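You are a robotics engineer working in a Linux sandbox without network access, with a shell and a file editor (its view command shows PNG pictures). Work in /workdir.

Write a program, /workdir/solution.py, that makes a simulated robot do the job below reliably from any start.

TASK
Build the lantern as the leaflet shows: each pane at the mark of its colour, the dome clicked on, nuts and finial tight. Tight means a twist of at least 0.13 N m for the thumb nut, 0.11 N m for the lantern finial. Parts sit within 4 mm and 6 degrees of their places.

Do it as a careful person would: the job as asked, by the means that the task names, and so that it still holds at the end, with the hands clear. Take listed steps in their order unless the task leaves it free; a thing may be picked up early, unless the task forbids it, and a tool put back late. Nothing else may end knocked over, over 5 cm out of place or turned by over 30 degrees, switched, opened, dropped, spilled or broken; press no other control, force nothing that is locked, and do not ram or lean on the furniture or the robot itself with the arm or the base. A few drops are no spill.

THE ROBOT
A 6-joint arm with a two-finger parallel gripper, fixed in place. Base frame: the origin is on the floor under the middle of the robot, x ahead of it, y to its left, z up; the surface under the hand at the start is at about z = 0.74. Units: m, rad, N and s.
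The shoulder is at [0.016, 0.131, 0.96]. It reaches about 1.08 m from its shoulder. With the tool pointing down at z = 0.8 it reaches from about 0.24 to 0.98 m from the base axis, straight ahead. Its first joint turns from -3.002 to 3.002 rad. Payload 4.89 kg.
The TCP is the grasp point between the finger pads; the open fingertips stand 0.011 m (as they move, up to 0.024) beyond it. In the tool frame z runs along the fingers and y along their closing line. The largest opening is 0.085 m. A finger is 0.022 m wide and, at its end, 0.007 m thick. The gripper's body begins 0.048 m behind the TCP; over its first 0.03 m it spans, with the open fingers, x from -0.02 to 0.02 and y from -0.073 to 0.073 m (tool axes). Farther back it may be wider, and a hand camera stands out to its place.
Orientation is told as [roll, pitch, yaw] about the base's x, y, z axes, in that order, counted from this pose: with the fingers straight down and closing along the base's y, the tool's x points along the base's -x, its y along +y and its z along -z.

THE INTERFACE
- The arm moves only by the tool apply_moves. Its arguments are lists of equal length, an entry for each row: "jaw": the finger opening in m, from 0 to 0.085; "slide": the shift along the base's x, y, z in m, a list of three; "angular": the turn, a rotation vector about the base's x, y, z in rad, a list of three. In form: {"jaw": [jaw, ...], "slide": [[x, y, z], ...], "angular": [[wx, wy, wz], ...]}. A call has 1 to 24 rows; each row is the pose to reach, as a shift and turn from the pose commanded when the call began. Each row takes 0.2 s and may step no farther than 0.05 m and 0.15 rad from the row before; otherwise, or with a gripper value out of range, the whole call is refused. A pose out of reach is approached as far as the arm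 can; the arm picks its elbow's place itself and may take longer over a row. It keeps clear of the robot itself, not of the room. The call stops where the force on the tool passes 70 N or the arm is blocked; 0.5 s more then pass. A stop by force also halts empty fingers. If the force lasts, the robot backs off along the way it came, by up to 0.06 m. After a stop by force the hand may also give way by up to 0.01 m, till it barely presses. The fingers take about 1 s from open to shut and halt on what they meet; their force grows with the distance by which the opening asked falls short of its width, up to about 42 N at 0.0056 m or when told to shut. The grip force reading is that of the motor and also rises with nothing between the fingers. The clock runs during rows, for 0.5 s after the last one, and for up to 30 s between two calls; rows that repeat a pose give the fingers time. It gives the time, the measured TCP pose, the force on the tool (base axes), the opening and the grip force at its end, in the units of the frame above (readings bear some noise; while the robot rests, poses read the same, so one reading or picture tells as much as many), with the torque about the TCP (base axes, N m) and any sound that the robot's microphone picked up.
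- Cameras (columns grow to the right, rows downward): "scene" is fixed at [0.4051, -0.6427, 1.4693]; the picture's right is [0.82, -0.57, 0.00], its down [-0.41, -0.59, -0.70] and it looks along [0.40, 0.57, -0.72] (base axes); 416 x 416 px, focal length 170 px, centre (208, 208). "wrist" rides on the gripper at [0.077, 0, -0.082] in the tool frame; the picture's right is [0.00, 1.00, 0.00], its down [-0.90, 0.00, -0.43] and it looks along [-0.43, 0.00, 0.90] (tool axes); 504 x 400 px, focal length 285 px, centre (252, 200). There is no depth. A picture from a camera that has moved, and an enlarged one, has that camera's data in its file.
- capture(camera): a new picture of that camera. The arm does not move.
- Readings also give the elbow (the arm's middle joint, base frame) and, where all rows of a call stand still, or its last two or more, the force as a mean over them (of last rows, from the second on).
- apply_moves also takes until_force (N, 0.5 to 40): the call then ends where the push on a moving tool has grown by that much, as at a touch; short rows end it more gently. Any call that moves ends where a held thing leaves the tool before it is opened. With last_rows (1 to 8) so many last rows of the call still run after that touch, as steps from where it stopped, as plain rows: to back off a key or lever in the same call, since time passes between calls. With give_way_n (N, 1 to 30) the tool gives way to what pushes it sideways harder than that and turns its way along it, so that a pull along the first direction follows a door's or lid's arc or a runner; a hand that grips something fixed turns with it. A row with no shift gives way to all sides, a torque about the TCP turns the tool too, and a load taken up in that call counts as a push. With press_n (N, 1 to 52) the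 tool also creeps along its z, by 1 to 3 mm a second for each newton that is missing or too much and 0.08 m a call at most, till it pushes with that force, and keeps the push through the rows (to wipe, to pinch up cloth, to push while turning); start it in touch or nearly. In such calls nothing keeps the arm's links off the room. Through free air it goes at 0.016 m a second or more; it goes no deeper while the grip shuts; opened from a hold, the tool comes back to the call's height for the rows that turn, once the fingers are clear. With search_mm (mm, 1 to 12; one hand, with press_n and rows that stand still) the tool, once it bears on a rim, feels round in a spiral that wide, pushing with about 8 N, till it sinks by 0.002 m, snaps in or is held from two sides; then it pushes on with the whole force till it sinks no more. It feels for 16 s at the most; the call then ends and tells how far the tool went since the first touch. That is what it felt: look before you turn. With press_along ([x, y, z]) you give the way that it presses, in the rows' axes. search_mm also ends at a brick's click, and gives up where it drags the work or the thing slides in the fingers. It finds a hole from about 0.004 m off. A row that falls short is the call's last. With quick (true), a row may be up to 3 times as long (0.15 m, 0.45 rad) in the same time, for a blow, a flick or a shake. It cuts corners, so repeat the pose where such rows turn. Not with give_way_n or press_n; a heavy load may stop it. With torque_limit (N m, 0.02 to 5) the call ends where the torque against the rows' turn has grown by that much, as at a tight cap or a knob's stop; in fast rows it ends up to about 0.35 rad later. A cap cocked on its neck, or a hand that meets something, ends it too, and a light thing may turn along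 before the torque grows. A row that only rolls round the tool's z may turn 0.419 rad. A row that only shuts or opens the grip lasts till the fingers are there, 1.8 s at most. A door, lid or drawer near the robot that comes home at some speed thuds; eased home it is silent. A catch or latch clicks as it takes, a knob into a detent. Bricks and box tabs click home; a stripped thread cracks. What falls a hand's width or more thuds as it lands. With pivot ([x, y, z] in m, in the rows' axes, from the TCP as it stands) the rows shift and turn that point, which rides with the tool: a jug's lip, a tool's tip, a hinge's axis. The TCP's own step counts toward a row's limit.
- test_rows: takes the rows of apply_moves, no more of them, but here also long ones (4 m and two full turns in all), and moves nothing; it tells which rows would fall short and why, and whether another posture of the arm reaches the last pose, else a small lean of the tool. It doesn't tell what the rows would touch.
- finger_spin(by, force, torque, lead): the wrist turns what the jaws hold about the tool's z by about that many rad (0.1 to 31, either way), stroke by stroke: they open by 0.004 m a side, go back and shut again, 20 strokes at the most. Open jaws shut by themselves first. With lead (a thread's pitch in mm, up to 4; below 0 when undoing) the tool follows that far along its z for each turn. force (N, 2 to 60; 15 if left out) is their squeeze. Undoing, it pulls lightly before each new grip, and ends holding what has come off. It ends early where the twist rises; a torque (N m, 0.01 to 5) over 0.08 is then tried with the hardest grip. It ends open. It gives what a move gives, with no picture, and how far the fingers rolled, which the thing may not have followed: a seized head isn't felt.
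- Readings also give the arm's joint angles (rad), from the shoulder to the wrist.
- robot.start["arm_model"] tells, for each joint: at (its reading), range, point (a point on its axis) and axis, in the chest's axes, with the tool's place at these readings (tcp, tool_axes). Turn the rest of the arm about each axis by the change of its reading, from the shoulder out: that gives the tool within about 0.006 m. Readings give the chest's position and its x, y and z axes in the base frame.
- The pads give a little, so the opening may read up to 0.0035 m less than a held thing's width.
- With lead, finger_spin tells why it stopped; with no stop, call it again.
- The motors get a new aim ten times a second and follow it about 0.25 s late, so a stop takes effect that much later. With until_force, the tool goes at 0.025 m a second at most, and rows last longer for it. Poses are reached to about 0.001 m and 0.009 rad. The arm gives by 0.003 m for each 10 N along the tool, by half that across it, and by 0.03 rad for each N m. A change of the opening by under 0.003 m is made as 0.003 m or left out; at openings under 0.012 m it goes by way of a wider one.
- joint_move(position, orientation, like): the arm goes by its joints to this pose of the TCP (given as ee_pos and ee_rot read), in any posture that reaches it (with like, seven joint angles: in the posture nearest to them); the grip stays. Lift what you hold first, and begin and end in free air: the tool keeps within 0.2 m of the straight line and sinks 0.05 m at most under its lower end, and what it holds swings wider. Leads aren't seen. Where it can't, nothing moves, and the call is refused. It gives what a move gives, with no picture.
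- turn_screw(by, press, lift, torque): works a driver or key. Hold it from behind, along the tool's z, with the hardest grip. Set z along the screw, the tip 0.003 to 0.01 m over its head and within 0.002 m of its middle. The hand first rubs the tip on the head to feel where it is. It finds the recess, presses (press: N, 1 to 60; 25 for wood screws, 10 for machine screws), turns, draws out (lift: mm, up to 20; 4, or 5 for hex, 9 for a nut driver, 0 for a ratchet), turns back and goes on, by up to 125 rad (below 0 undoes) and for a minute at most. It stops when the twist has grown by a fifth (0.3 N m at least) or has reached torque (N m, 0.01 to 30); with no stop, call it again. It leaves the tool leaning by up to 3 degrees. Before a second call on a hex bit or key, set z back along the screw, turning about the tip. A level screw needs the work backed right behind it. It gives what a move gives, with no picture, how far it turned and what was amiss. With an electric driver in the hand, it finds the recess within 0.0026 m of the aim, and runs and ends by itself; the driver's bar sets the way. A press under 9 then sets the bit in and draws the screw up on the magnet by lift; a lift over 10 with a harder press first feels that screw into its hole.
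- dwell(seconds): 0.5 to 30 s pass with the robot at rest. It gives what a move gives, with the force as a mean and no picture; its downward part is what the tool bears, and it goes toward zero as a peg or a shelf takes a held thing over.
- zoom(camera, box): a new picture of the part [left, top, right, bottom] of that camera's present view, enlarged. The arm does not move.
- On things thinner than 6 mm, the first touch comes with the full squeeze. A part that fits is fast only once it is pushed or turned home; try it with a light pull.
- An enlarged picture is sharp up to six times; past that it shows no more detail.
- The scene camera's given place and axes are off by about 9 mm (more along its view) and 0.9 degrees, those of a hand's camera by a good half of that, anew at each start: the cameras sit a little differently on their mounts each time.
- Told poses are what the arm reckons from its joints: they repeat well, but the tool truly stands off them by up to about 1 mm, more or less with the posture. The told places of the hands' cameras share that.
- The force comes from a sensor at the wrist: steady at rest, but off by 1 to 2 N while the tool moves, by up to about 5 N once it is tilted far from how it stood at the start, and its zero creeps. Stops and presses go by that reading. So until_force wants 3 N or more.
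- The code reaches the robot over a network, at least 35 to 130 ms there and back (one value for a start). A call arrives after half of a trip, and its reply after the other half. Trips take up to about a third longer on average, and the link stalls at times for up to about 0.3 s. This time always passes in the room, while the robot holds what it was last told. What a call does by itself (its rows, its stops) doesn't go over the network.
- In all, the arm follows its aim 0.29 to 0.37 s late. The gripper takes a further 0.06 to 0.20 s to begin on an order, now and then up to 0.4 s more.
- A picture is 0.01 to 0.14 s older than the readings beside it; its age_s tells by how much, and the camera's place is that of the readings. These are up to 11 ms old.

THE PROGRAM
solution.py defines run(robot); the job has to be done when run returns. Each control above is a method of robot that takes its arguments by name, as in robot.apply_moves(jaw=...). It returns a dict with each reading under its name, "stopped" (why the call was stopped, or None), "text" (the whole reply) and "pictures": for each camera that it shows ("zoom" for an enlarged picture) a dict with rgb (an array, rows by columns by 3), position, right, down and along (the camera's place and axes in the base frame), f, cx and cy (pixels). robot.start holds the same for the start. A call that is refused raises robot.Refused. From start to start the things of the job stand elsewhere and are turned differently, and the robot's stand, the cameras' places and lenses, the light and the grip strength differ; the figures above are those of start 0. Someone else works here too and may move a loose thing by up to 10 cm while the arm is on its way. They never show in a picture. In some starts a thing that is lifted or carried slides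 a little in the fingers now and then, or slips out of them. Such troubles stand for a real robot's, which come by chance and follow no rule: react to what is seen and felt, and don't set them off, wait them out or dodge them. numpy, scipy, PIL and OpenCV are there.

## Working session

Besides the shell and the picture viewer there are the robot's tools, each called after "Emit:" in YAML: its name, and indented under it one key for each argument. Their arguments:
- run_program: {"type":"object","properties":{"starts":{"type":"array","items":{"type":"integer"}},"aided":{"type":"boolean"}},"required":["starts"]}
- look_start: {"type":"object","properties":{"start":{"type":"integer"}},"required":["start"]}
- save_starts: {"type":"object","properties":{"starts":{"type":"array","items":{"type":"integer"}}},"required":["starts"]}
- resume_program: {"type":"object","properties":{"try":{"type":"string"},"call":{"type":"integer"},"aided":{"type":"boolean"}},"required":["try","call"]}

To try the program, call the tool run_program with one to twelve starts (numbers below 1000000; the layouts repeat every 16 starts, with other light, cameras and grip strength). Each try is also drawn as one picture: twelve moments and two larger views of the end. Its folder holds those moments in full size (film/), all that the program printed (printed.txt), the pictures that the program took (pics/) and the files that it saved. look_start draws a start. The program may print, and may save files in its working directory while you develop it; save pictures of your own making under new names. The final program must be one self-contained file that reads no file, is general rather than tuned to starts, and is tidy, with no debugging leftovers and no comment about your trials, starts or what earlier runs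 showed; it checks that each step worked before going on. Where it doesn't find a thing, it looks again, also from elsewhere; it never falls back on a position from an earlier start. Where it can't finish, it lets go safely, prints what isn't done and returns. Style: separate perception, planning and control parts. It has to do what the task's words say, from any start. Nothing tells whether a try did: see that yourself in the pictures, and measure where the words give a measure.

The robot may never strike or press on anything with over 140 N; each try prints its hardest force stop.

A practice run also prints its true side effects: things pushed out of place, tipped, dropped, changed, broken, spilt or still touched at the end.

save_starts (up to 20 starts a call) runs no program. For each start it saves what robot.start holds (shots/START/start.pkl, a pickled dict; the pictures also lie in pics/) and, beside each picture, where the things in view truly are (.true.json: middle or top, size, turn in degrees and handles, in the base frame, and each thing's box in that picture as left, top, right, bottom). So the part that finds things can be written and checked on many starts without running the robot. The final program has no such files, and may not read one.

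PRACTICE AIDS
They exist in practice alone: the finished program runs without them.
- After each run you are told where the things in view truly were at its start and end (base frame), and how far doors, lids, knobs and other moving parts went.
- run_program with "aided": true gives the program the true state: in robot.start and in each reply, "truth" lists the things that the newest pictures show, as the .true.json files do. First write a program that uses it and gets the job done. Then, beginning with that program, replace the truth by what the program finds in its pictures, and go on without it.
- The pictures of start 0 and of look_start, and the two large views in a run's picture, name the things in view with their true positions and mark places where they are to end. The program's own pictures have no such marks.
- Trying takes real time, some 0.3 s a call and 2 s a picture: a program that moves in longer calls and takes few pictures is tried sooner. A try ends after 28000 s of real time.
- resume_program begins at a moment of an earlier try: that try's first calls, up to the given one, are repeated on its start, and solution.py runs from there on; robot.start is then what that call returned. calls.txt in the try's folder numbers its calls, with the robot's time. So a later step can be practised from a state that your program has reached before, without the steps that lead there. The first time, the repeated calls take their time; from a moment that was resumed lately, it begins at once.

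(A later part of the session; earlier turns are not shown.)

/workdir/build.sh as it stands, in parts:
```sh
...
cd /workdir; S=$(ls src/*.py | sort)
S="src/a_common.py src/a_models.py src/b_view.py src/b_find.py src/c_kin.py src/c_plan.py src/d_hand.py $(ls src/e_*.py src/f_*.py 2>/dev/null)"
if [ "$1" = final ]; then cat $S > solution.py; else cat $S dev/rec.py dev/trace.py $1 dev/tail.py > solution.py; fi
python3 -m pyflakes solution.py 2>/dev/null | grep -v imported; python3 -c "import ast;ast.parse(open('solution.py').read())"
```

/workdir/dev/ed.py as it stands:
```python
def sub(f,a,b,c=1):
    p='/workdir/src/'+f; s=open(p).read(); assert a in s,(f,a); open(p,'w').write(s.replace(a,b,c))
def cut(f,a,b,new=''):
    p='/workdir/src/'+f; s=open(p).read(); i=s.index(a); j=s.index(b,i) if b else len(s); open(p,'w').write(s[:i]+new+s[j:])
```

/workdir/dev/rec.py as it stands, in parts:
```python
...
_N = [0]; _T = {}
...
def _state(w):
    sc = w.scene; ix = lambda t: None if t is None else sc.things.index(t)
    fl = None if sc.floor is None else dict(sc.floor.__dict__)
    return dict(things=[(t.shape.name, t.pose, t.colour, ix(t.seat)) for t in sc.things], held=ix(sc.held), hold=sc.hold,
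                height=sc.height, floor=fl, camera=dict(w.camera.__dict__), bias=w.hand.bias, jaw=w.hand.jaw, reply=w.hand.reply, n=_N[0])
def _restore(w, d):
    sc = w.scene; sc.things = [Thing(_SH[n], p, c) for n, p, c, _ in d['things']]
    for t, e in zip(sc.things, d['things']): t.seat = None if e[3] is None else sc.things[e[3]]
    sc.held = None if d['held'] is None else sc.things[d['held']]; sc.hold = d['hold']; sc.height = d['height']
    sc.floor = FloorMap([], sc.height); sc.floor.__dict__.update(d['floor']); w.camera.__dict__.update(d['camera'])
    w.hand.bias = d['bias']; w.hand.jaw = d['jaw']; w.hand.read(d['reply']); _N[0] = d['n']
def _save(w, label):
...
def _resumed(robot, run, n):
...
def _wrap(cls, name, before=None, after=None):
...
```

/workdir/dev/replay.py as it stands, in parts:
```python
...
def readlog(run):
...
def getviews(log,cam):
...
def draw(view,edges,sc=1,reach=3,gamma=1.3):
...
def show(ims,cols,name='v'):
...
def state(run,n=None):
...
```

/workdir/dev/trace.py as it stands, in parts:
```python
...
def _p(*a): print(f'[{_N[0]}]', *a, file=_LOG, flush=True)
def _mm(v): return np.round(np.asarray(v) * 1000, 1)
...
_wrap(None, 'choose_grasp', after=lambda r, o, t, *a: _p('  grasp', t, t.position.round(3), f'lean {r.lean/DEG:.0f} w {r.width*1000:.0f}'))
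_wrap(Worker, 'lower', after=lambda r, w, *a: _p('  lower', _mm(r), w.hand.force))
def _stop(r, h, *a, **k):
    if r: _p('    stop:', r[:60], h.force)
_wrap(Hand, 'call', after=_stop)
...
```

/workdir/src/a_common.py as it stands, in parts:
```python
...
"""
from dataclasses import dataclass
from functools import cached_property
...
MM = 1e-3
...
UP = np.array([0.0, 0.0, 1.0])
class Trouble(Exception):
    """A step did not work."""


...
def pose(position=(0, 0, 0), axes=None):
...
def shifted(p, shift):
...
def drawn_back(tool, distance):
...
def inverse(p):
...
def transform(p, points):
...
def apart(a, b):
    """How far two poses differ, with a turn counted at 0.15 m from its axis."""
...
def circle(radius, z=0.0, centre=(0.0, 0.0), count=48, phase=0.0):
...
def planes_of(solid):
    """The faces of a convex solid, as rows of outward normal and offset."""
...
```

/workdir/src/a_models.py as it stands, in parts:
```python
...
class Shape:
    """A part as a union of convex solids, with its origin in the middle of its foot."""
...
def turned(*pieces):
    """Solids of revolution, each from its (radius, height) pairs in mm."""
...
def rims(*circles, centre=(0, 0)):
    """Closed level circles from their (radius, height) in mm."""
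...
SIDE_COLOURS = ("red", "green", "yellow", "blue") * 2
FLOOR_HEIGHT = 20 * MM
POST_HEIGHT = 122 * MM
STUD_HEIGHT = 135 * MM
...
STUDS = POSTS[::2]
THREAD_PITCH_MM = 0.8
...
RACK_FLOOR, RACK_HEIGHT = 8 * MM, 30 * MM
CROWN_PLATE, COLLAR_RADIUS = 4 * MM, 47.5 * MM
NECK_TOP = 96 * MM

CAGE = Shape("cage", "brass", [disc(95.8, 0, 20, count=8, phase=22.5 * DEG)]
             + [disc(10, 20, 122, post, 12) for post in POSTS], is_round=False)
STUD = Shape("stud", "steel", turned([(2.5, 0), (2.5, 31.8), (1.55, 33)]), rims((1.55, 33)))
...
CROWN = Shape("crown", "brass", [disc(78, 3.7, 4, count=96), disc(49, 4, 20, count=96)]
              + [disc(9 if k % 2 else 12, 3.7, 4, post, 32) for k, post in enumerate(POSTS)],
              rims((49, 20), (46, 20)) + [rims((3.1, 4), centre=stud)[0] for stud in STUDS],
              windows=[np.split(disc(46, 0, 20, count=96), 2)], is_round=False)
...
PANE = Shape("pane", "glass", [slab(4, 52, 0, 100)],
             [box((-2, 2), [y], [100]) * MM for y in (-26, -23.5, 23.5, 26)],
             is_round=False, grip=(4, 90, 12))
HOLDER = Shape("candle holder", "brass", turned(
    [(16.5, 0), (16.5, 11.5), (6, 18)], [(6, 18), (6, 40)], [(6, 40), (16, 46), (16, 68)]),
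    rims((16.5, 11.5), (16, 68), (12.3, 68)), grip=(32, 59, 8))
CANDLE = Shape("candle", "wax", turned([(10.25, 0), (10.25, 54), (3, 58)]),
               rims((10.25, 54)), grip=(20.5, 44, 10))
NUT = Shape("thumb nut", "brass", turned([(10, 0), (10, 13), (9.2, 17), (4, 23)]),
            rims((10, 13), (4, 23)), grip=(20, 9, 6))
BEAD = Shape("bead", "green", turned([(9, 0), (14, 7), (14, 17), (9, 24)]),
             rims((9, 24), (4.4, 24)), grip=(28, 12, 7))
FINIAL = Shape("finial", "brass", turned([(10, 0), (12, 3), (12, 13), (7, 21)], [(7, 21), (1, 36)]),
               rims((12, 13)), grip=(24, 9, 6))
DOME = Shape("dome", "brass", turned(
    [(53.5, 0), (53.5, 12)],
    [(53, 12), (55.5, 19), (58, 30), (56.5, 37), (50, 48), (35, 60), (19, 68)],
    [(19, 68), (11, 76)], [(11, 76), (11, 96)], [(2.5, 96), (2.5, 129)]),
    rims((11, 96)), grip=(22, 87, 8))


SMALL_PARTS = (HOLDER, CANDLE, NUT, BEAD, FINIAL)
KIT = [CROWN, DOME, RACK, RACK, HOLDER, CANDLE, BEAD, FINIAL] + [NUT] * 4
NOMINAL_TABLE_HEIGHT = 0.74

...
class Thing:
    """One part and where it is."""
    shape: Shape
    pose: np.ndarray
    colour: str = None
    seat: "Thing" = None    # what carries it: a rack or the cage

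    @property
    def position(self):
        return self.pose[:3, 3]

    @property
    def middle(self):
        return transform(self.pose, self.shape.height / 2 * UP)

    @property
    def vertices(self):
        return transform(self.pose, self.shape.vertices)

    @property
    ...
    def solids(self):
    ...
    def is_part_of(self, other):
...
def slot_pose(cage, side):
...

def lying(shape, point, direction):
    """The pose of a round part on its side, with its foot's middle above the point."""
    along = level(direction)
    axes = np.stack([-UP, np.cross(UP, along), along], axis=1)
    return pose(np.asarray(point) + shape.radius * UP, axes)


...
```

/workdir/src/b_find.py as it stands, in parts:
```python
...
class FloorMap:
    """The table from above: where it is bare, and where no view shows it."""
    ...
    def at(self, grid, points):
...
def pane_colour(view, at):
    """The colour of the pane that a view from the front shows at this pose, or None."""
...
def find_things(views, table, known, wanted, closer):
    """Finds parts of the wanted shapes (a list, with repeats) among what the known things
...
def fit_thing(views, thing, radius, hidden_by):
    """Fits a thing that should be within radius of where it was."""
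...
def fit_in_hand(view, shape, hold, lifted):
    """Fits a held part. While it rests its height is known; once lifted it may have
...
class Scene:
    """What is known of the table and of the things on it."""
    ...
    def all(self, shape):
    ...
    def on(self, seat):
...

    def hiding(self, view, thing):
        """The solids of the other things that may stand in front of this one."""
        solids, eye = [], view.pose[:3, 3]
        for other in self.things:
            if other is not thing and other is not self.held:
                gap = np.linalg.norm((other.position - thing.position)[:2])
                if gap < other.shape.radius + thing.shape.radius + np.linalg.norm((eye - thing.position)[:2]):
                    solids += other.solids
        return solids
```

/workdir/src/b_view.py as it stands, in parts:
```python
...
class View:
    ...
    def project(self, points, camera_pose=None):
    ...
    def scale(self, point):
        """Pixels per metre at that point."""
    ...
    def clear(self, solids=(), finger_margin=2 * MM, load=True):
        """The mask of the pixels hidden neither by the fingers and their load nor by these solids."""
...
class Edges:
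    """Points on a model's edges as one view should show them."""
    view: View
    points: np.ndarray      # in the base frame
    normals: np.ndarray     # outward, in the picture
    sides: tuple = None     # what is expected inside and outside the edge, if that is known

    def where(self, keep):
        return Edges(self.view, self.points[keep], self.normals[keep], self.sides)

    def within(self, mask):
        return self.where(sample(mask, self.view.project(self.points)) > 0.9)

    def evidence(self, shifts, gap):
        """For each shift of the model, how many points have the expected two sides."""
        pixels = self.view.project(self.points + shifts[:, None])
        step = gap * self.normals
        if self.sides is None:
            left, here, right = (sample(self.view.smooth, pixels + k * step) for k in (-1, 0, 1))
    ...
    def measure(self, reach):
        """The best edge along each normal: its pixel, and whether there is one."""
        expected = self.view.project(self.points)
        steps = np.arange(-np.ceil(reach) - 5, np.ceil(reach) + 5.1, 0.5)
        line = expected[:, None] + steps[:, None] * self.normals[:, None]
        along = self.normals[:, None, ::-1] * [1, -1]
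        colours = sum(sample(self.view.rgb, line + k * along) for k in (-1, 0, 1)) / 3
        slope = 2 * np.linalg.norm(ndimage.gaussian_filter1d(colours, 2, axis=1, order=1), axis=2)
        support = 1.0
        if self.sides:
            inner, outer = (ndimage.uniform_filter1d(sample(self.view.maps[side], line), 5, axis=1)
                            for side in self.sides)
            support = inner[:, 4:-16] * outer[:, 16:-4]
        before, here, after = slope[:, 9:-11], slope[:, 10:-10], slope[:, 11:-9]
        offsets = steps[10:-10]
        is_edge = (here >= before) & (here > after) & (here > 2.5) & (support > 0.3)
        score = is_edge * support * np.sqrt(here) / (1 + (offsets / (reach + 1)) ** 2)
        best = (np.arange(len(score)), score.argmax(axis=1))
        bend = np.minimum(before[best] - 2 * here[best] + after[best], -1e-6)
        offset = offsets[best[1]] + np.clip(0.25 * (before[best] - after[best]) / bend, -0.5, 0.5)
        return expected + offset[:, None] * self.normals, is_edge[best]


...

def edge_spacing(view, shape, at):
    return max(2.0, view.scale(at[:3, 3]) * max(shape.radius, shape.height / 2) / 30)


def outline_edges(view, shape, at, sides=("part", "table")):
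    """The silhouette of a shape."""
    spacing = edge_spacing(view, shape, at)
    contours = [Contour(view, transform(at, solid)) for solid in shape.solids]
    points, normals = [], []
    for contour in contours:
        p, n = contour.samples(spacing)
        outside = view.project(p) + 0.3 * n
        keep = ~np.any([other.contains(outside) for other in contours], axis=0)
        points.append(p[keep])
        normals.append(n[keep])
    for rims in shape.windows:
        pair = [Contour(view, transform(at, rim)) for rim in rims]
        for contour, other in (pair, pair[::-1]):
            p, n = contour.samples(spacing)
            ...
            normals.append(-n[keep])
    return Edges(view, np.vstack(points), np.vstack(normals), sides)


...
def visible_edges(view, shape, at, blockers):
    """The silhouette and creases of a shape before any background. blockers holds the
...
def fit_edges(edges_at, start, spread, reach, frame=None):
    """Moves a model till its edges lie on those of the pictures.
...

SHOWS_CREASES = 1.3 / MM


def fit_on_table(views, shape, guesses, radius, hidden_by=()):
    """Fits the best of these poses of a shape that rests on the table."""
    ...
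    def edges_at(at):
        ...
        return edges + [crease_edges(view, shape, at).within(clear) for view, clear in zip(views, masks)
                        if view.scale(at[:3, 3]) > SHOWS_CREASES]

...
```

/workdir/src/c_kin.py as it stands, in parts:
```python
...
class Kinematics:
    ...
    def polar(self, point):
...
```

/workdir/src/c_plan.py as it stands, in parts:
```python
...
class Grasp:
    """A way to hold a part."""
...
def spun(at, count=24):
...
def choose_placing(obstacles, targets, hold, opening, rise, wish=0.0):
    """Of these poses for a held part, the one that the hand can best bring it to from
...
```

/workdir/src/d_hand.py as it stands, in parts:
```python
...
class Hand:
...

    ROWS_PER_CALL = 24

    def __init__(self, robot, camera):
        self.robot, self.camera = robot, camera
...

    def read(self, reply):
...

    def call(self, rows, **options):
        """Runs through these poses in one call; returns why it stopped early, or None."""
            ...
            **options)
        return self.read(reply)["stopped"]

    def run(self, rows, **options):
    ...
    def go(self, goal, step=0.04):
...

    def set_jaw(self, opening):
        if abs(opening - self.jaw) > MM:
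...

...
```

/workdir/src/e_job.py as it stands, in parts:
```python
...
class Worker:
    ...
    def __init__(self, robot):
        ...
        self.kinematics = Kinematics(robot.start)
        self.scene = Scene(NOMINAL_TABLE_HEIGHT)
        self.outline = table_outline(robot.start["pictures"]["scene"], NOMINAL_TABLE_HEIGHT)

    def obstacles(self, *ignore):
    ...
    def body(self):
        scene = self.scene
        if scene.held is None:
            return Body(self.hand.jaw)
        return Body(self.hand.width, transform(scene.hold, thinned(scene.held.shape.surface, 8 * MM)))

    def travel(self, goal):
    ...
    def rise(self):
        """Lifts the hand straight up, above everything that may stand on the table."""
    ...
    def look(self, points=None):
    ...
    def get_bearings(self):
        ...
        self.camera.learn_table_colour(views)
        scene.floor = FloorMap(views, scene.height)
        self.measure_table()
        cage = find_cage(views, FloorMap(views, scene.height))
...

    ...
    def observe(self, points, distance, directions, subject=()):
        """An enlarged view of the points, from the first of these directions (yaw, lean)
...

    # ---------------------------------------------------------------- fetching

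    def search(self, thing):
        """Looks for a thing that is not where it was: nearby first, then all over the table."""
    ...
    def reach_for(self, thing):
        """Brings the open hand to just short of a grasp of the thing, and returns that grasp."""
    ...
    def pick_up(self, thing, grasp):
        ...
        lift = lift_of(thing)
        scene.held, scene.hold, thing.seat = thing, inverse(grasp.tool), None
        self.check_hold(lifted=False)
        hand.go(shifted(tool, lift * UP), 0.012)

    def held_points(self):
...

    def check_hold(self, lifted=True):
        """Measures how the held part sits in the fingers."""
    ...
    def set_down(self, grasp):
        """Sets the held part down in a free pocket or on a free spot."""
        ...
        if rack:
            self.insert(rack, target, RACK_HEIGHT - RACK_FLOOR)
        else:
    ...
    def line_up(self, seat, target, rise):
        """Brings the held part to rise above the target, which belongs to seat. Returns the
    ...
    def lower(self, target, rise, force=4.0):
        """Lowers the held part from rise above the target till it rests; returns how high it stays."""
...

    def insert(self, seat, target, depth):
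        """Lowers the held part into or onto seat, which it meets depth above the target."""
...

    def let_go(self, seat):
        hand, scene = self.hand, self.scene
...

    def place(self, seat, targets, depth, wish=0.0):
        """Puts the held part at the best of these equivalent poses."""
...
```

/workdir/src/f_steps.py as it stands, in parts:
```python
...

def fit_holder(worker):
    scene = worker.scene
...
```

View /workdir/dev/v.png

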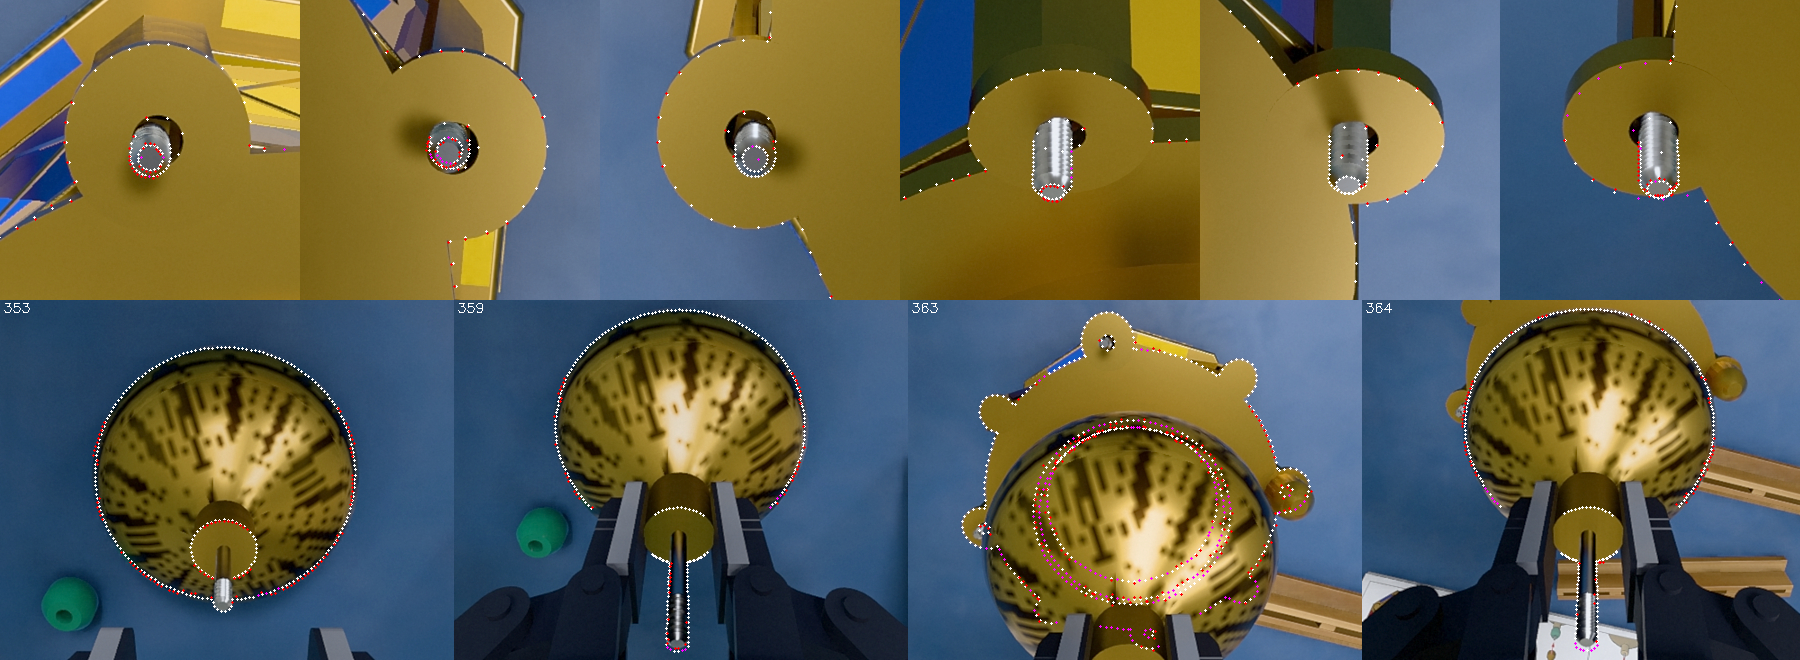

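```bash
cd /workdir/dev && cat > t6.py <<'EOF'
from replay import *
cam,sc=state('015_start4');V={v.n:v for v in getviews(readlog('015_start4'),cam)}
vs=[V[n] for n in (116,118,121,123,125)]
V2={v.n:v for v in getviews(readlog('020_start4'),cam)};vs+=[V2[353]]
d=sc.all(DOME)[0]
NECK=Shape('n','brass',turned([(11,76),(11,96)],[(2.5,96),(2.5,127.8),(1.55,129)]),rims((11,96),(1.55,129)))
B=[planes_of(s) for s in d.solids[:3]]
f=fit_edges(lambda at:[e for v in vs for e in visible_edges(v,NECK,at,B)],d.pose,(0,0,0,.01,.01,.01),2*MM);print((f.pose-d.pose)[:3,3]*1000,f.share)
ims=[]
for v in vs:
    P=fit_edges(lambda at:visible_edges(v,NECK,at,B),d.pose,(0,0,0,.01,.01,0),2*MM);print((P.pose-d.pose)[:3,3]*1000,P.share)
    P=P.pose
    e=outline_edges(v,DOME,P,None).within(v.clear());px,ok=e.measure(4);r=((px-v.project(e.points))*e.normals).sum(1)/v.scale(P[:3,3])*1000
    z=np.round(transform(inverse(P),e.points)[:,2]*1000)
    print({int(k):(round(float(np.median(r[ok&(z==k)])),1),int((ok&(z==k)).sum())) for k in np.unique(z) if (ok&(z==k)).sum()>3})
    if v.n in(123,125,353): ims.append(draw(v,[e.where(np.arange(len(z))%3==0)],1.5,gamma=1.8)[:,60:-60])
show(ims,3)
EOF
python3 t6.py
```

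```text
[ 0.9307 -0.6114 -0.3407] 0.7401869158878505
[ 0.7547 -0.7216  0.    ] 0.8854166666666666
{30: (0.8, 106), 37: (0.1, 81)}
[ 1.1408 -0.4951  0.    ] 0.88
{0: (0.9, 13), 30: (0.5, 90), 37: (0.3, 81)}
[ 0.9483 -0.4068  0.    ] 0.9494949494949495
{0: (0.5, 16), 30: (0.6, 87), 37: (0.1, 84)}
[ 0.3664 -0.1224  0.    ] 0.8431372549019608
{0: (1.4, 67), 30: (0.5, 17), 37: (0.3, 13), 48: (0.3, 25), 60: (0.9, 7), 96: (-0.1, 12), 129: (-0.4, 4)}
[-1.0453 -1.3835  0.    ] 0.8061224489795918
{0: (0.8, 64), 30: (-0.3, 15), 37: (0.5, 10), 48: (0.6, 16), 60: (1.0, 15), 96: (0.0, 10)}
[ 1.1314 -0.9263  0.    ] 0.9304347826086956
{30: (0.9, 92), 37: (0.2, 66), 48: (0.8, 23), 129: (-1.2, 7)}
```

View /workdir/dev/v.png

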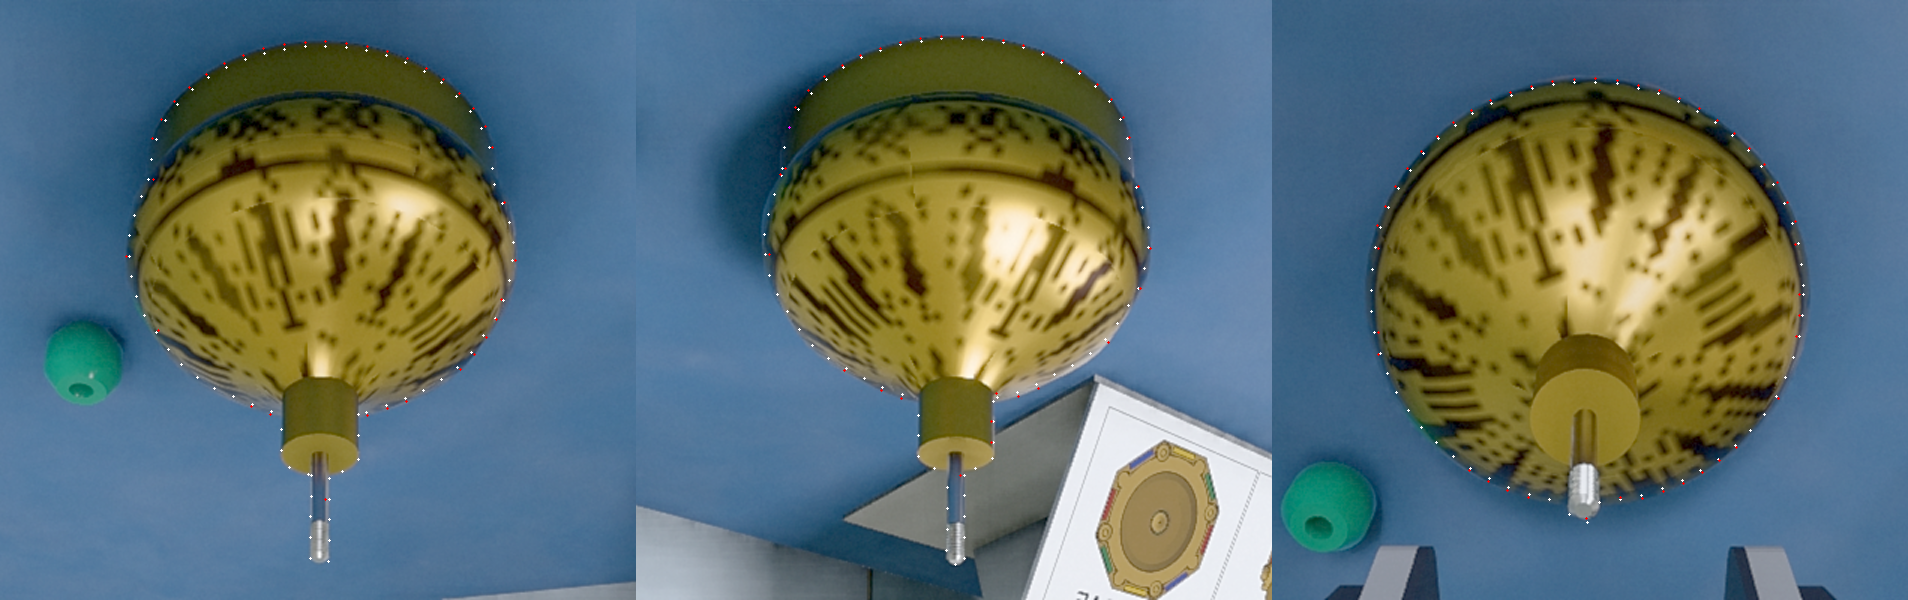

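```bash
cd /workdir/dev && python3 - <<'EOF'
from ed import *
cut('a_models.py','DOME = Shape(','\n\nSMALL_PARTS','''DOME = Shape("dome", "brass", turned(
    [(54.5, 0), (54.5, 12)],
    [(53, 12), (56, 19), (58.7, 30), (56.8, 37), (50.6, 48), (36, 60), (19, 68)],
    [(19, 68), (11, 76)], [(11, 76), (11, 96)], [(2.5, 96), (2.5, 127.6), (1.55, 128.8)]),
    rims((11, 96)), grip=(22, 87, 8))
''')
sub('a_models.py','rims((3.1, 4)','rims((3.4, 4)')
sub('a_models.py','NECK_TOP = 96 * MM\n','NECK_TOP = 96 * MM\nSOCKET_DEPTH = 9 * MM\nCUP_FLOOR = 50 * MM\n')
sub('a_models.py','''def lying(''','''def stud_poses(cage):
    return [cage.pose @ pose(stud + (STUD_HEIGHT - STUD.height) * UP) for stud in STUDS]


def lying(''')
sub('b_view.py','''    sides: tuple = None     # what is expected inside and outside the edge, if that is known

    def where(self, keep):
        return Edges(self.view, self.points[keep], self.normals[keep], self.sides)
''','''    sides: tuple = None     # what is expected inside and outside the edge, if that is known
    mirrors: bool = False   # whether the inside may mirror the outside

    def where(self, keep):
        return replace(self, points=self.points[keep], normals=self.normals[keep])
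''')
sub('b_view.py','support = inner[:, 4:-16] * outer[:, 16:-4]','support = np.maximum(inner[:, 4:-16], 0.4 * self.mirrors) * outer[:, 16:-4]')
sub('a_common.py','import dataclass','import dataclass, replace')
sub('b_view.py','''    return Edges(view, np.vstack(points), np.vstack(normals), sides)
''','''    return Edges(view, np.vstack(points), np.vstack(normals), sides,
                 shape.finish == "brass" and view.scale(at[:3, 3]) > CLOSE_SCALE)
''')
sub('b_view.py','SHOWS_CREASES = 1.3 / MM\n\n\n','')
sub('b_view.py','> SHOWS_CREASES','> CLOSE_SCALE')
sub('b_view.py','def edge_spacing(','CLOSE_SCALE = 1.3 / MM     # from this scale on, a picture shows creases and reflections\n\n\ndef edge_spacing(')
sub('a_common.py','''    """A step did not work."""
''','''    """A step did not work."""
''')
sub('d_hand.py','''        return self.read(reply)["stopped"]
''','''        stopped = self.read(reply)["stopped"]
        if stopped and "left the tool" in stopped:
            raise Trouble("a part slipped out of the fingers")
        return stopped
''')
sub('d_hand.py','''    def set_jaw(''','''    def press(self, force, **options):
        """Pushes along the fingers, then eases off; returns what was heard meanwhile."""
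        self.call([self.pose] * 10, press_n=force, **options)
        heard = self.heard
        for _ in range(4):
            push = -np.dot(self.reply["ft_force"], self.pose[:3, 2])
            if push > 4:
                self.call([drawn_back(self.pose, push * self.GIVE)] * 3)
        return heard

    def spin(self, torque):
        """Screws on what the fingers hold, for a minute at most; returns whether it is tight."""
        reply = self.read(self.robot.finger_spin(by=31, force=15, torque=torque, lead=THREAD_PITCH_MM))
        self.jaw = self.width
        if "crack" in self.heard:
            raise Trouble("a thread cracked")
        return "rose to the torque" in (reply["stopped"] or "")

    def set_jaw(''')
sub('d_hand.py','''    def call(self''','''    @property
    def heard(self):
        return self.reply["text"].partition("heard:")[2]

    def call(self''')
sub('d_hand.py','    ROWS_PER_CALL = 24\n','    ROWS_PER_CALL = 24\n    GIVE = 0.3 * MM     # of the arm, for each newton along the fingers\n')

sub('e_job.py','''        scene.floor = FloorMap(views, scene.height)
        scene.things += find_things(''','''        scene.things += [Thing(STUD, at, seat=scene.cage) for at in stud_poses(scene.cage)]
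        scene.floor = FloorMap(views, scene.height)
        scene.things += find_things(''')
sub('e_job.py','''        self.scene = Scene(NOMINAL_TABLE_HEIGHT)
''','''        self.scene = Scene(NOMINAL_TABLE_HEIGHT)
        self.grasp = None
''')
sub('e_job.py','''        scene = self.scene
        self.rise()
        others =''','''        scene = self.scene
        while thing.seat:
            thing = thing.seat
        self.rise()
        others =''')
sub('e_job.py','''        scene.held, scene.hold, thing.seat = thing, inverse(grasp.tool), None
''','''        scene.held, scene.hold, thing.seat, self.grasp = thing, inverse(grasp.tool), None, grasp
''')
cut('e_job.py','    def check_hold(','    # ------','''    def is_holding(self):
        return self.scene.held is not None and self.hand.width > 0.5 * self.grasp.width

    def check_hold(self, lifted=True):
        """Measures how the held part sits in the fingers."""
        scene = self.scene
        if not self.is_holding():
            raise Trouble(f"the {scene.held} slipped out of the fingers")
        view = self.look(self.held_points())
        fit = fit_in_hand(view, scene.held.shape, scene.hold, lifted)
        if fit.count > 30 and scene.held.shape is not PANE:
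            scene.hold = inverse(view.tool) @ fit.pose

    def fetch(self, thing):
        """Takes a part in the grasp that assembles it, by way of a better place if need be."""
        for _ in range(4):
            if self.scene.held is None:
                self.pick_up(thing, self.reach_for(thing))
            if self.grasp.final:
                return
            self.set_down(self.grasp)
        raise Trouble(f"the {thing} cannot be taken from above")

''')
cut('e_job.py','    def insert(','    def let_go(','''    def insert(self, seat, target, depth, slack):
        """Lowers the held part into or onto seat, which it meets depth above the target.
        It is in if it comes to rest less than slack above the target."""
        hand, scene = self.hand, self.scene
        for attempt in range(3):
            target = self.line_up(seat, target, depth + 0.012)
            height = self.lower(target, depth + 5 * MM)
            if attempt and height > max(slack, depth - 4 * MM):
                hand.press(8, search_mm=4)
                height = self.lower(pose(np.r_[(hand.pose @ scene.hold)[:2, 3], target[2, 3]], target[:3, :3]),
                                    (hand.pose @ scene.hold)[2, 3] - target[2, 3])
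            if height < slack:
                return
            hand.go(shifted(hand.pose, (depth + 0.012 - height) * UP), 0.015)
        raise Trouble(f"the {scene.held} does not go in")

''')
sub('e_job.py','self.insert(rack, target, RACK_HEIGHT - RACK_FLOOR)','self.insert(rack, target, RACK_HEIGHT - RACK_FLOOR, 0.012)')
cut('e_job.py','    def place(self',None,'''    def place(self, seat, targets, depth, slack=2 * MM):
        """Puts the held part at the best of these equivalent poses."""
        target = choose_placing(self.obstacles(), targets, self.scene.hold, self.hand.width + 0.014, depth + 0.012)
        if target is None:
            raise Trouble(f"the place of the {self.scene.held} is out of reach")
        self.insert(seat, target, depth, slack)

    def tighten(self, torque):
        """Screws the held part down on its stud."""
        hand = self.hand
        for _ in range(7):
            if hand.spin(torque):
                return
        raise Trouble(f"the {self.scene.held} does not come tight")

    def confirm(self, thing, place):
        """Looks whether a part that was let go is at its place."""
        scene = self.scene
        thing.pose = place
        heading = self.kinematics.heading(thing.position)
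        if thing.shape is PANE:
            facing = thing.yaw if np.cos(thing.yaw - heading) > 0 else thing.yaw + np.pi
            directions = [[(facing + turn, lean) for lean in (0.55, 0.7, 0.4)] for turn in (0, 0.4, -0.4, np.pi)]
        else:
            directions = [None] + [[(heading + turn, lean) for lean in (0.2, 0.5)] for turn in (1.2, -1.2, 0)]
        for choices in directions:
            points = np.vstack([thing.vertices + d for d in circle(8 * MM, count=4)])
            view = self.observe(points, 0.3, choices, scene.things) if choices else self.look(points)
            if view and scene.shows(thing, view):
                return
        raise Trouble(f"the {thing} is not at its place")

    def recover(self):
        """Brings the hand back into free air after a mishap, and looks for a part that it lost."""
        scene = self.scene
        if scene.held is not None and not self.is_holding():
            lost, scene.held = scene.held, None
            lost.pose = self.hand.pose @ scene.hold
            self.search(lost)
        elif scene.held is None and self.hand.jaw == 0 and self.hand.width > 2 * MM:
            self.hand.set_jaw(min(self.hand.width + 0.014, 0.085))
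        self.rise()


''')
sub('b_find.py','''    def hiding(self''','''    def shows(self, thing, view):
        """Whether the view shows a part of the lantern where it is thought to be."""
        if thing.shape is PANE:
            return pane_colour(view, thing.pose) == thing.colour
        fit = fit_thing([view], thing, 3 * MM, self.hiding(view, thing))
        return fit.share > 0.5 and fit.count > 30 and apart(fit.pose, thing.pose) < 2.5 * MM

    def hiding(self''')
cut('f_steps.py','def fit_holder(',None,'''NUT_TORQUE, FINIAL_TORQUE = 0.2, 0.17
THREAD_ENTRY = 2.2 * MM     # how far a nut slips over the tip of its stud before it is turned


def next_part(worker, shape, colour=None):
    """The part of this kind that is in the hand, or else the nearest loose one."""
    scene = worker.scene
    loose = [thing for thing in scene.all(shape) if thing.colour == colour and not thing.is_part_of(scene.cage)]
    if not loose:
        raise Trouble(f"no {shape.name} is to be seen")
    return min(loose, key=lambda thing: (thing is not scene.held, worker.kinematics.polar(thing.position)[0]))


def on_axis(seat, height):
    return seat.pose @ pose(height * UP)


def fit_holder(worker):
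    cage, holder = worker.scene.cage, next_part(worker, HOLDER)
    worker.fetch(holder)
    worker.place(cage, spun(on_axis(cage, FLOOR_HEIGHT)), SOCKET_DEPTH)
    worker.let_go(cage)
    worker.confirm(holder, on_axis(cage, FLOOR_HEIGHT))


def fit_candle(worker):
    cage, candle = worker.scene.cage, next_part(worker, CANDLE)
    worker.fetch(candle)
    worker.place(cage, spun(on_axis(cage, FLOOR_HEIGHT + CUP_FLOOR)), HOLDER.height - CUP_FLOOR)
    worker.let_go(cage)
    worker.confirm(candle, on_axis(cage, FLOOR_HEIGHT + CUP_FLOOR))


def fit_pane(worker, side):
    cage, pane = worker.scene.cage, next_part(worker, PANE, SIDE_COLOURS[side])
    worker.fetch(pane)
    worker.place(cage, spun(slot_pose(cage, side), 2), POST_HEIGHT - FLOOR_HEIGHT, 0.012)
    worker.let_go(cage)
    worker.confirm(pane, slot_pose(cage, side))


def fit_crown_on(worker):
    cage, crown = worker.scene.cage, next_part(worker, CROWN)
    worker.fetch(crown)
    worker.place(cage, spun(on_axis(cage, POST_HEIGHT), 4), STUD_HEIGHT - POST_HEIGHT)
    worker.let_go(cage)
    worker.confirm(crown, on_axis(cage, POST_HEIGHT))


def screw_on(worker, shape, stud, seat_height, torque):
    part = next_part(worker, shape)
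    worker.fetch(part)
    worker.place(stud, spun(on_axis(stud, STUD.height - THREAD_ENTRY)), THREAD_ENTRY + 3 * MM, 1.5 * MM)
    worker.tighten(torque)
    worker.let_go(stud)
    worker.confirm(part, on_axis(stud, seat_height))


def fit_nut(worker, index):
    scene = worker.scene
    stud = [thing for thing in scene.on(scene.cage) if thing.shape is STUD][index]
    screw_on(worker, NUT, stud, STUD.height - (STUD_HEIGHT - POST_HEIGHT - CROWN_PLATE), NUT_TORQUE)


def fit_dome(worker):
    scene = worker.scene
    crown, dome = scene.all(CROWN)[0], next_part(worker, DOME)
    worker.fetch(dome)
    worker.place(crown, spun(on_axis(crown, CROWN_PLATE)), CROWN.height - CROWN_PLATE, 6 * MM)
    if not any(sound in worker.hand.press(35) for sound in ["snap"]):
        raise Trouble("the dome does not click on")
    worker.let_go(crown)
    worker.confirm(dome, on_axis(crown, CROWN_PLATE))
    scene.things.append(Thing(STUD, on_axis(dome, DOME.height - STUD.height), seat=dome))


def fit_bead(worker):
    scene = worker.scene
    rod, bead = scene.on(scene.all(DOME)[0])[0], next_part(worker, BEAD)
    worker.fetch(bead)
    worker.place(rod, spun(rod.pose), STUD.height)
    worker.let_go(rod)
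    worker.confirm(bead, rod.pose)


def fit_finial(worker):
    scene = worker.scene
    screw_on(worker, FINIAL, scene.on(scene.all(DOME)[0])[0], BEAD.height, FINIAL_TORQUE)


def run(robot):
    pass
''')
EOF
cat > x1.py <<'EOF'
def run(robot):
    worker = _resumed(robot, '020_start4', 372)
    scene=worker.scene;hand=worker.hand
    for _ in range(3):
        push = -np.dot(hand.reply["ft_force"], hand.pose[:3, 2]);_p(push,hand.pose[:3,3])
        if push > 4: hand.call([drawn_back(hand.pose, push * hand.GIVE)] * 3)
    crown=scene.all(CROWN)[0];dome=scene.held
    worker.let_go(crown)
    worker.confirm(dome, on_axis(crown, CROWN_PLATE))
    scene.things.append(Thing(STUD, on_axis(dome, DOME.height - STUD.height), seat=dome))
    fit_bead(worker)
    fit_finial(worker)
    _save(worker,'end')
EOF
python3 - <<'EOF'
s=open('trace.py').read()
s+='''
_wrap(Scene, 'shows', after=lambda r, s, t, v: _p('  shows', t, r))
_wrap(Hand, 'spin', after=lambda r, h, *a: _p('  spin', r, h.reply['fingers rolled'], h.reply['stopped'], _mm(h.pose[:3, 3]), h.reply['ft_torque']))
_wrap(Hand, 'press', after=lambda r, h, *a, **k: _p('  press', a, k, repr(r), _mm(h.pose[:3, 3]), h.force))
'''
s=s.replace("if r: _p('    stop:', r[:60], h.force)","if r and 'changed by as much' not in r: _p('    stop:', r[:90], h.force)\n    if h.heard: _p('    heard', h.heard)")
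s=s.replace("""_wrap(Worker, 'lower', after=lambda r, w, *a:""","""_wrap(Worker, 'lower', after=lambda r, w, *a, **k:""")
open('trace.py','w').write(s)
s=open('rec.py').read()
s=s.replace("reply=w.hand.reply, n=_N[0])","reply=w.hand.reply, n=_N[0], grasp=w.grasp and dict(w.grasp.__dict__))").replace("    w.hand.bias = d['bias']","    w.grasp = d.get('grasp') and Grasp(**d['grasp'])\n    w.hand.bias = d['bias']")
open('rec.py','w').write(s)
EOF
cd ..; ./build.sh dev/x1.py
```

```text
(no output)
```

Emit:
resume_program:
  try: "020_start4"
  call: 372
  aided: true

```text
start 4: the program ran to its end; ended at 1020 s after 90 calls; force stops 0; side effects: lantern finial is still touched; picture: runs/021_start4/film.png
truly, at the start (base frame, m): lantern cage middle [0.553, 0.26, 0.807], turned -87.0 degrees; lantern pane middle [0.629, 0.654, 0.798], turned 3.0 degrees; lantern pane middle [0.632, 0.582, 0.798], turned 3.0 degrees; lantern pane middle [0.636, 0.51, 0.798], turned 3.0 degrees; lantern pane middle [0.639, 0.438, 0.798], turned 3.0 degrees; lantern pane middle [0.767, 0.553, 0.798], turned 20.0 degrees; lantern pane middle [0.792, 0.485, 0.798], turned 20.0 degrees; lantern pane middle [0.816, 0.417, 0.798], turned 20.0 degrees; lantern pane middle [0.841, 0.349, 0.798], turned 20.0 degrees; candle holder middle [0.493, 0.407, 0.774], turned 68.0 degrees; short candle middle [0.731, 0.097, 0.769], turned -133.0 degrees; lantern crown middle [0.534, 0.013, 0.75], turned 136.0 degrees; lantern bead middle [0.919, -0.147, 0.752], turned 34.0 degrees; thumb nut middle [0.578, -0.158, 0.751], turned -13.0 degrees; thumb nut middle [0.765, -0.245, 0.751], turned 37.0 degrees; thumb nut middle [0.676, -0.162, 0.751], turned 140.0 degrees
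truly, at the end (base frame, m): lantern cage middle [0.553, 0.26, 0.807], turned -87.0 degrees; lantern pane middle [0.628, 0.652, 0.798], turned 3.0 degrees; lantern pane middle [0.55, 0.334, 0.81], turned -87.0 degrees; lantern pane middle [0.603, 0.315, 0.81], turned -131.0 degrees; lantern pane middle [0.498, 0.309, 0.81], turned 138.0 degrees; lantern crown middle [0.552, 0.261, 0.872], turned -177.0 degrees; lantern bead middle [0.551, 0.26, 0.974], turned 77.0 degrees; thumb nut middle [0.518, 0.333, 0.878], turned -134.0 degrees; lantern dome middle [0.552, 0.261, 0.931], turned 39.0 degrees; lantern finial middle [0.575, 0.616, 1.092], turned -131.0 degrees; pane holder middle [0.634, 0.546, 0.755], turned -87.0 degrees; pane holder middle [0.804, 0.451, 0.755], turned -70.0 degrees
exception
```

```bash
cd /workdir && R=$(ls runs | tail -1); cat runs/$R/trace.txt
```

```text
[372] 33.62590610215417 [0.5532 0.2602 0.9657]
[373] 10.915198502525955 [0.5532 0.2601 0.9657]
[374] 3.5081609499792776 [0.5532 0.2602 0.9657]
[377]   refit dome [ 0.2 -0.3  0. ] r[0. 0. 0.] 0.60 143
[377]   shows dome True
[377] --- t=864 fit_bead ()
[377]   grasp bead [ 0.92  -0.148  0.74 ] lean 0 w 28
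[380]   refit bead [ 0.2 -0.3  0. ] r[0. 0. 0.] 0.83 337
[387]   hold bead [-0.6 -0.4 -0.1] r[ 0. -0. -0.] 0.98 379 w27.6
[387]      true-held [ 2.2  0.9 -0.9] tilt 0 yaw 34.2
[391]   refit stud [ 0.1 -0.3  0. ] r[0. 0. 0.] 1.00 30
[392]   hold bead [ 0.1 -0.  -0.3] r[ 0.  -0.1 -0. ] 0.96 368 w27.3
[392]      true-held [ 1.7  1.5 -1. ] tilt 1 yaw 42.5
[398]   lower -0.2 [0.3 0.3 0.8]
[401]   refit bead [-0.6 -0.   0. ] r[0. 0. 0.] 0.95 372
[401]   shows bead True
[401] --- t=905 fit_finial ()
[401]   grasp finial [ 0.806 -0.175  0.752] lean 45 w 24
[404]   refit finial [-1.9  0.6  0. ] r[ 0.   0.  -0.5] 0.96 215
[411]   hold finial [-0.3 -0.3 -0. ] r[-0.   0.1  0. ] 0.96 199 w23.9
[411]      true-held [ 1.2 -0.4 -0.3] tilt 90 yaw -4.7
[415]   hold finial [ 0.1 -0.  -0.1] r[-0.  0.  0.] 0.94 195 w23.9
[415]      true-held [0.2 1.3 0.6] tilt 1 yaw -1.2
[418]   lower 1.0 [ 1.7 -0.2  0.8]
[420]   grasp finial [ 0.707 -0.057  0.741] lean 0 w 24
[423]   refit finial [0. 0. 0.] r[0. 0. 0.] 0.89 230
[429]   hold finial [-0.2 -0.5 -0. ] r[-0.  0. -0.] 1.00 234 w23.9
[429]      true-held [0.2 0.7 0.2] tilt 0 yaw -1.3
[432]   refit stud [ 0.2 -0.1  0. ] r[0. 0. 0.] 1.00 16
[462] TROUBLE the cage is nowhere to be seen
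[462]    screw_on(worker, FINIAL, scene.on(scene.all(DOME)[0])[0], BEAD.height, FINIAL_TORQUE)
    ~~~~~~~~^^^^^^^^^^^^^^^^^^^^^^^^^^^^^^^^^^^^^^^^^^^^^^^^^^^^^^^^^^^^^^^^^^^^^^^^^^^^^
  File "solution.py", line 1951, in screw_on
    worker.place(stud, spun(on_axis(stud, STUD.height - THREAD_ENTRY)), THREAD_ENTRY + 3 * MM, 1.5 * MM)
    ~~~~~~~~~~~~^^^^^^^^^^^^^^^^^^^^^^^^^^^^^^^^^^^^^^^^^^^^^^^^^^^^^^^^^^^^^^^^^^^^^^^^^^^^^^^^^^^^^^^^
  File "solution.py", line 1856, in place
    self.insert(seat, target, depth, slack)
    ~~~~~~~~~~~^^^^^^^^^^^^^^^^^^^^^^^^^^^^
  File "solution.py", line 1832, in insert
    target = self.line_up(seat, target, depth + 0.012)
  File "solution.py", line 1808, in line_up
    self.search(seat)
    ~~~~~~~~~~~^^^^^^
  File "solution.py", line 1690, in search
    raise Trouble(f"the {thing} is nowhere to be seen")
<run_path>.Trouble: the cage is nowhere to be seen
```

```bash
cd /workdir/dev && python3 - <<'EOF'
from ed import *
sub('b_view.py','return max(2.0, view.scale(at[:3, 3]) * max(shape.radius, shape.height / 2) / 30)','return np.clip(view.scale(at[:3, 3]) * max(shape.radius, shape.height / 2) / 30, 2.0, 4.0)')
sub('d_hand.py','GIVE = 0.3 * MM','GIVE = 0.4 * MM')
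EOF
python3 t_ov.py 021_start4 377,391,404,411,415,423,429,432 0.8 4
```

```text
(no output)
```

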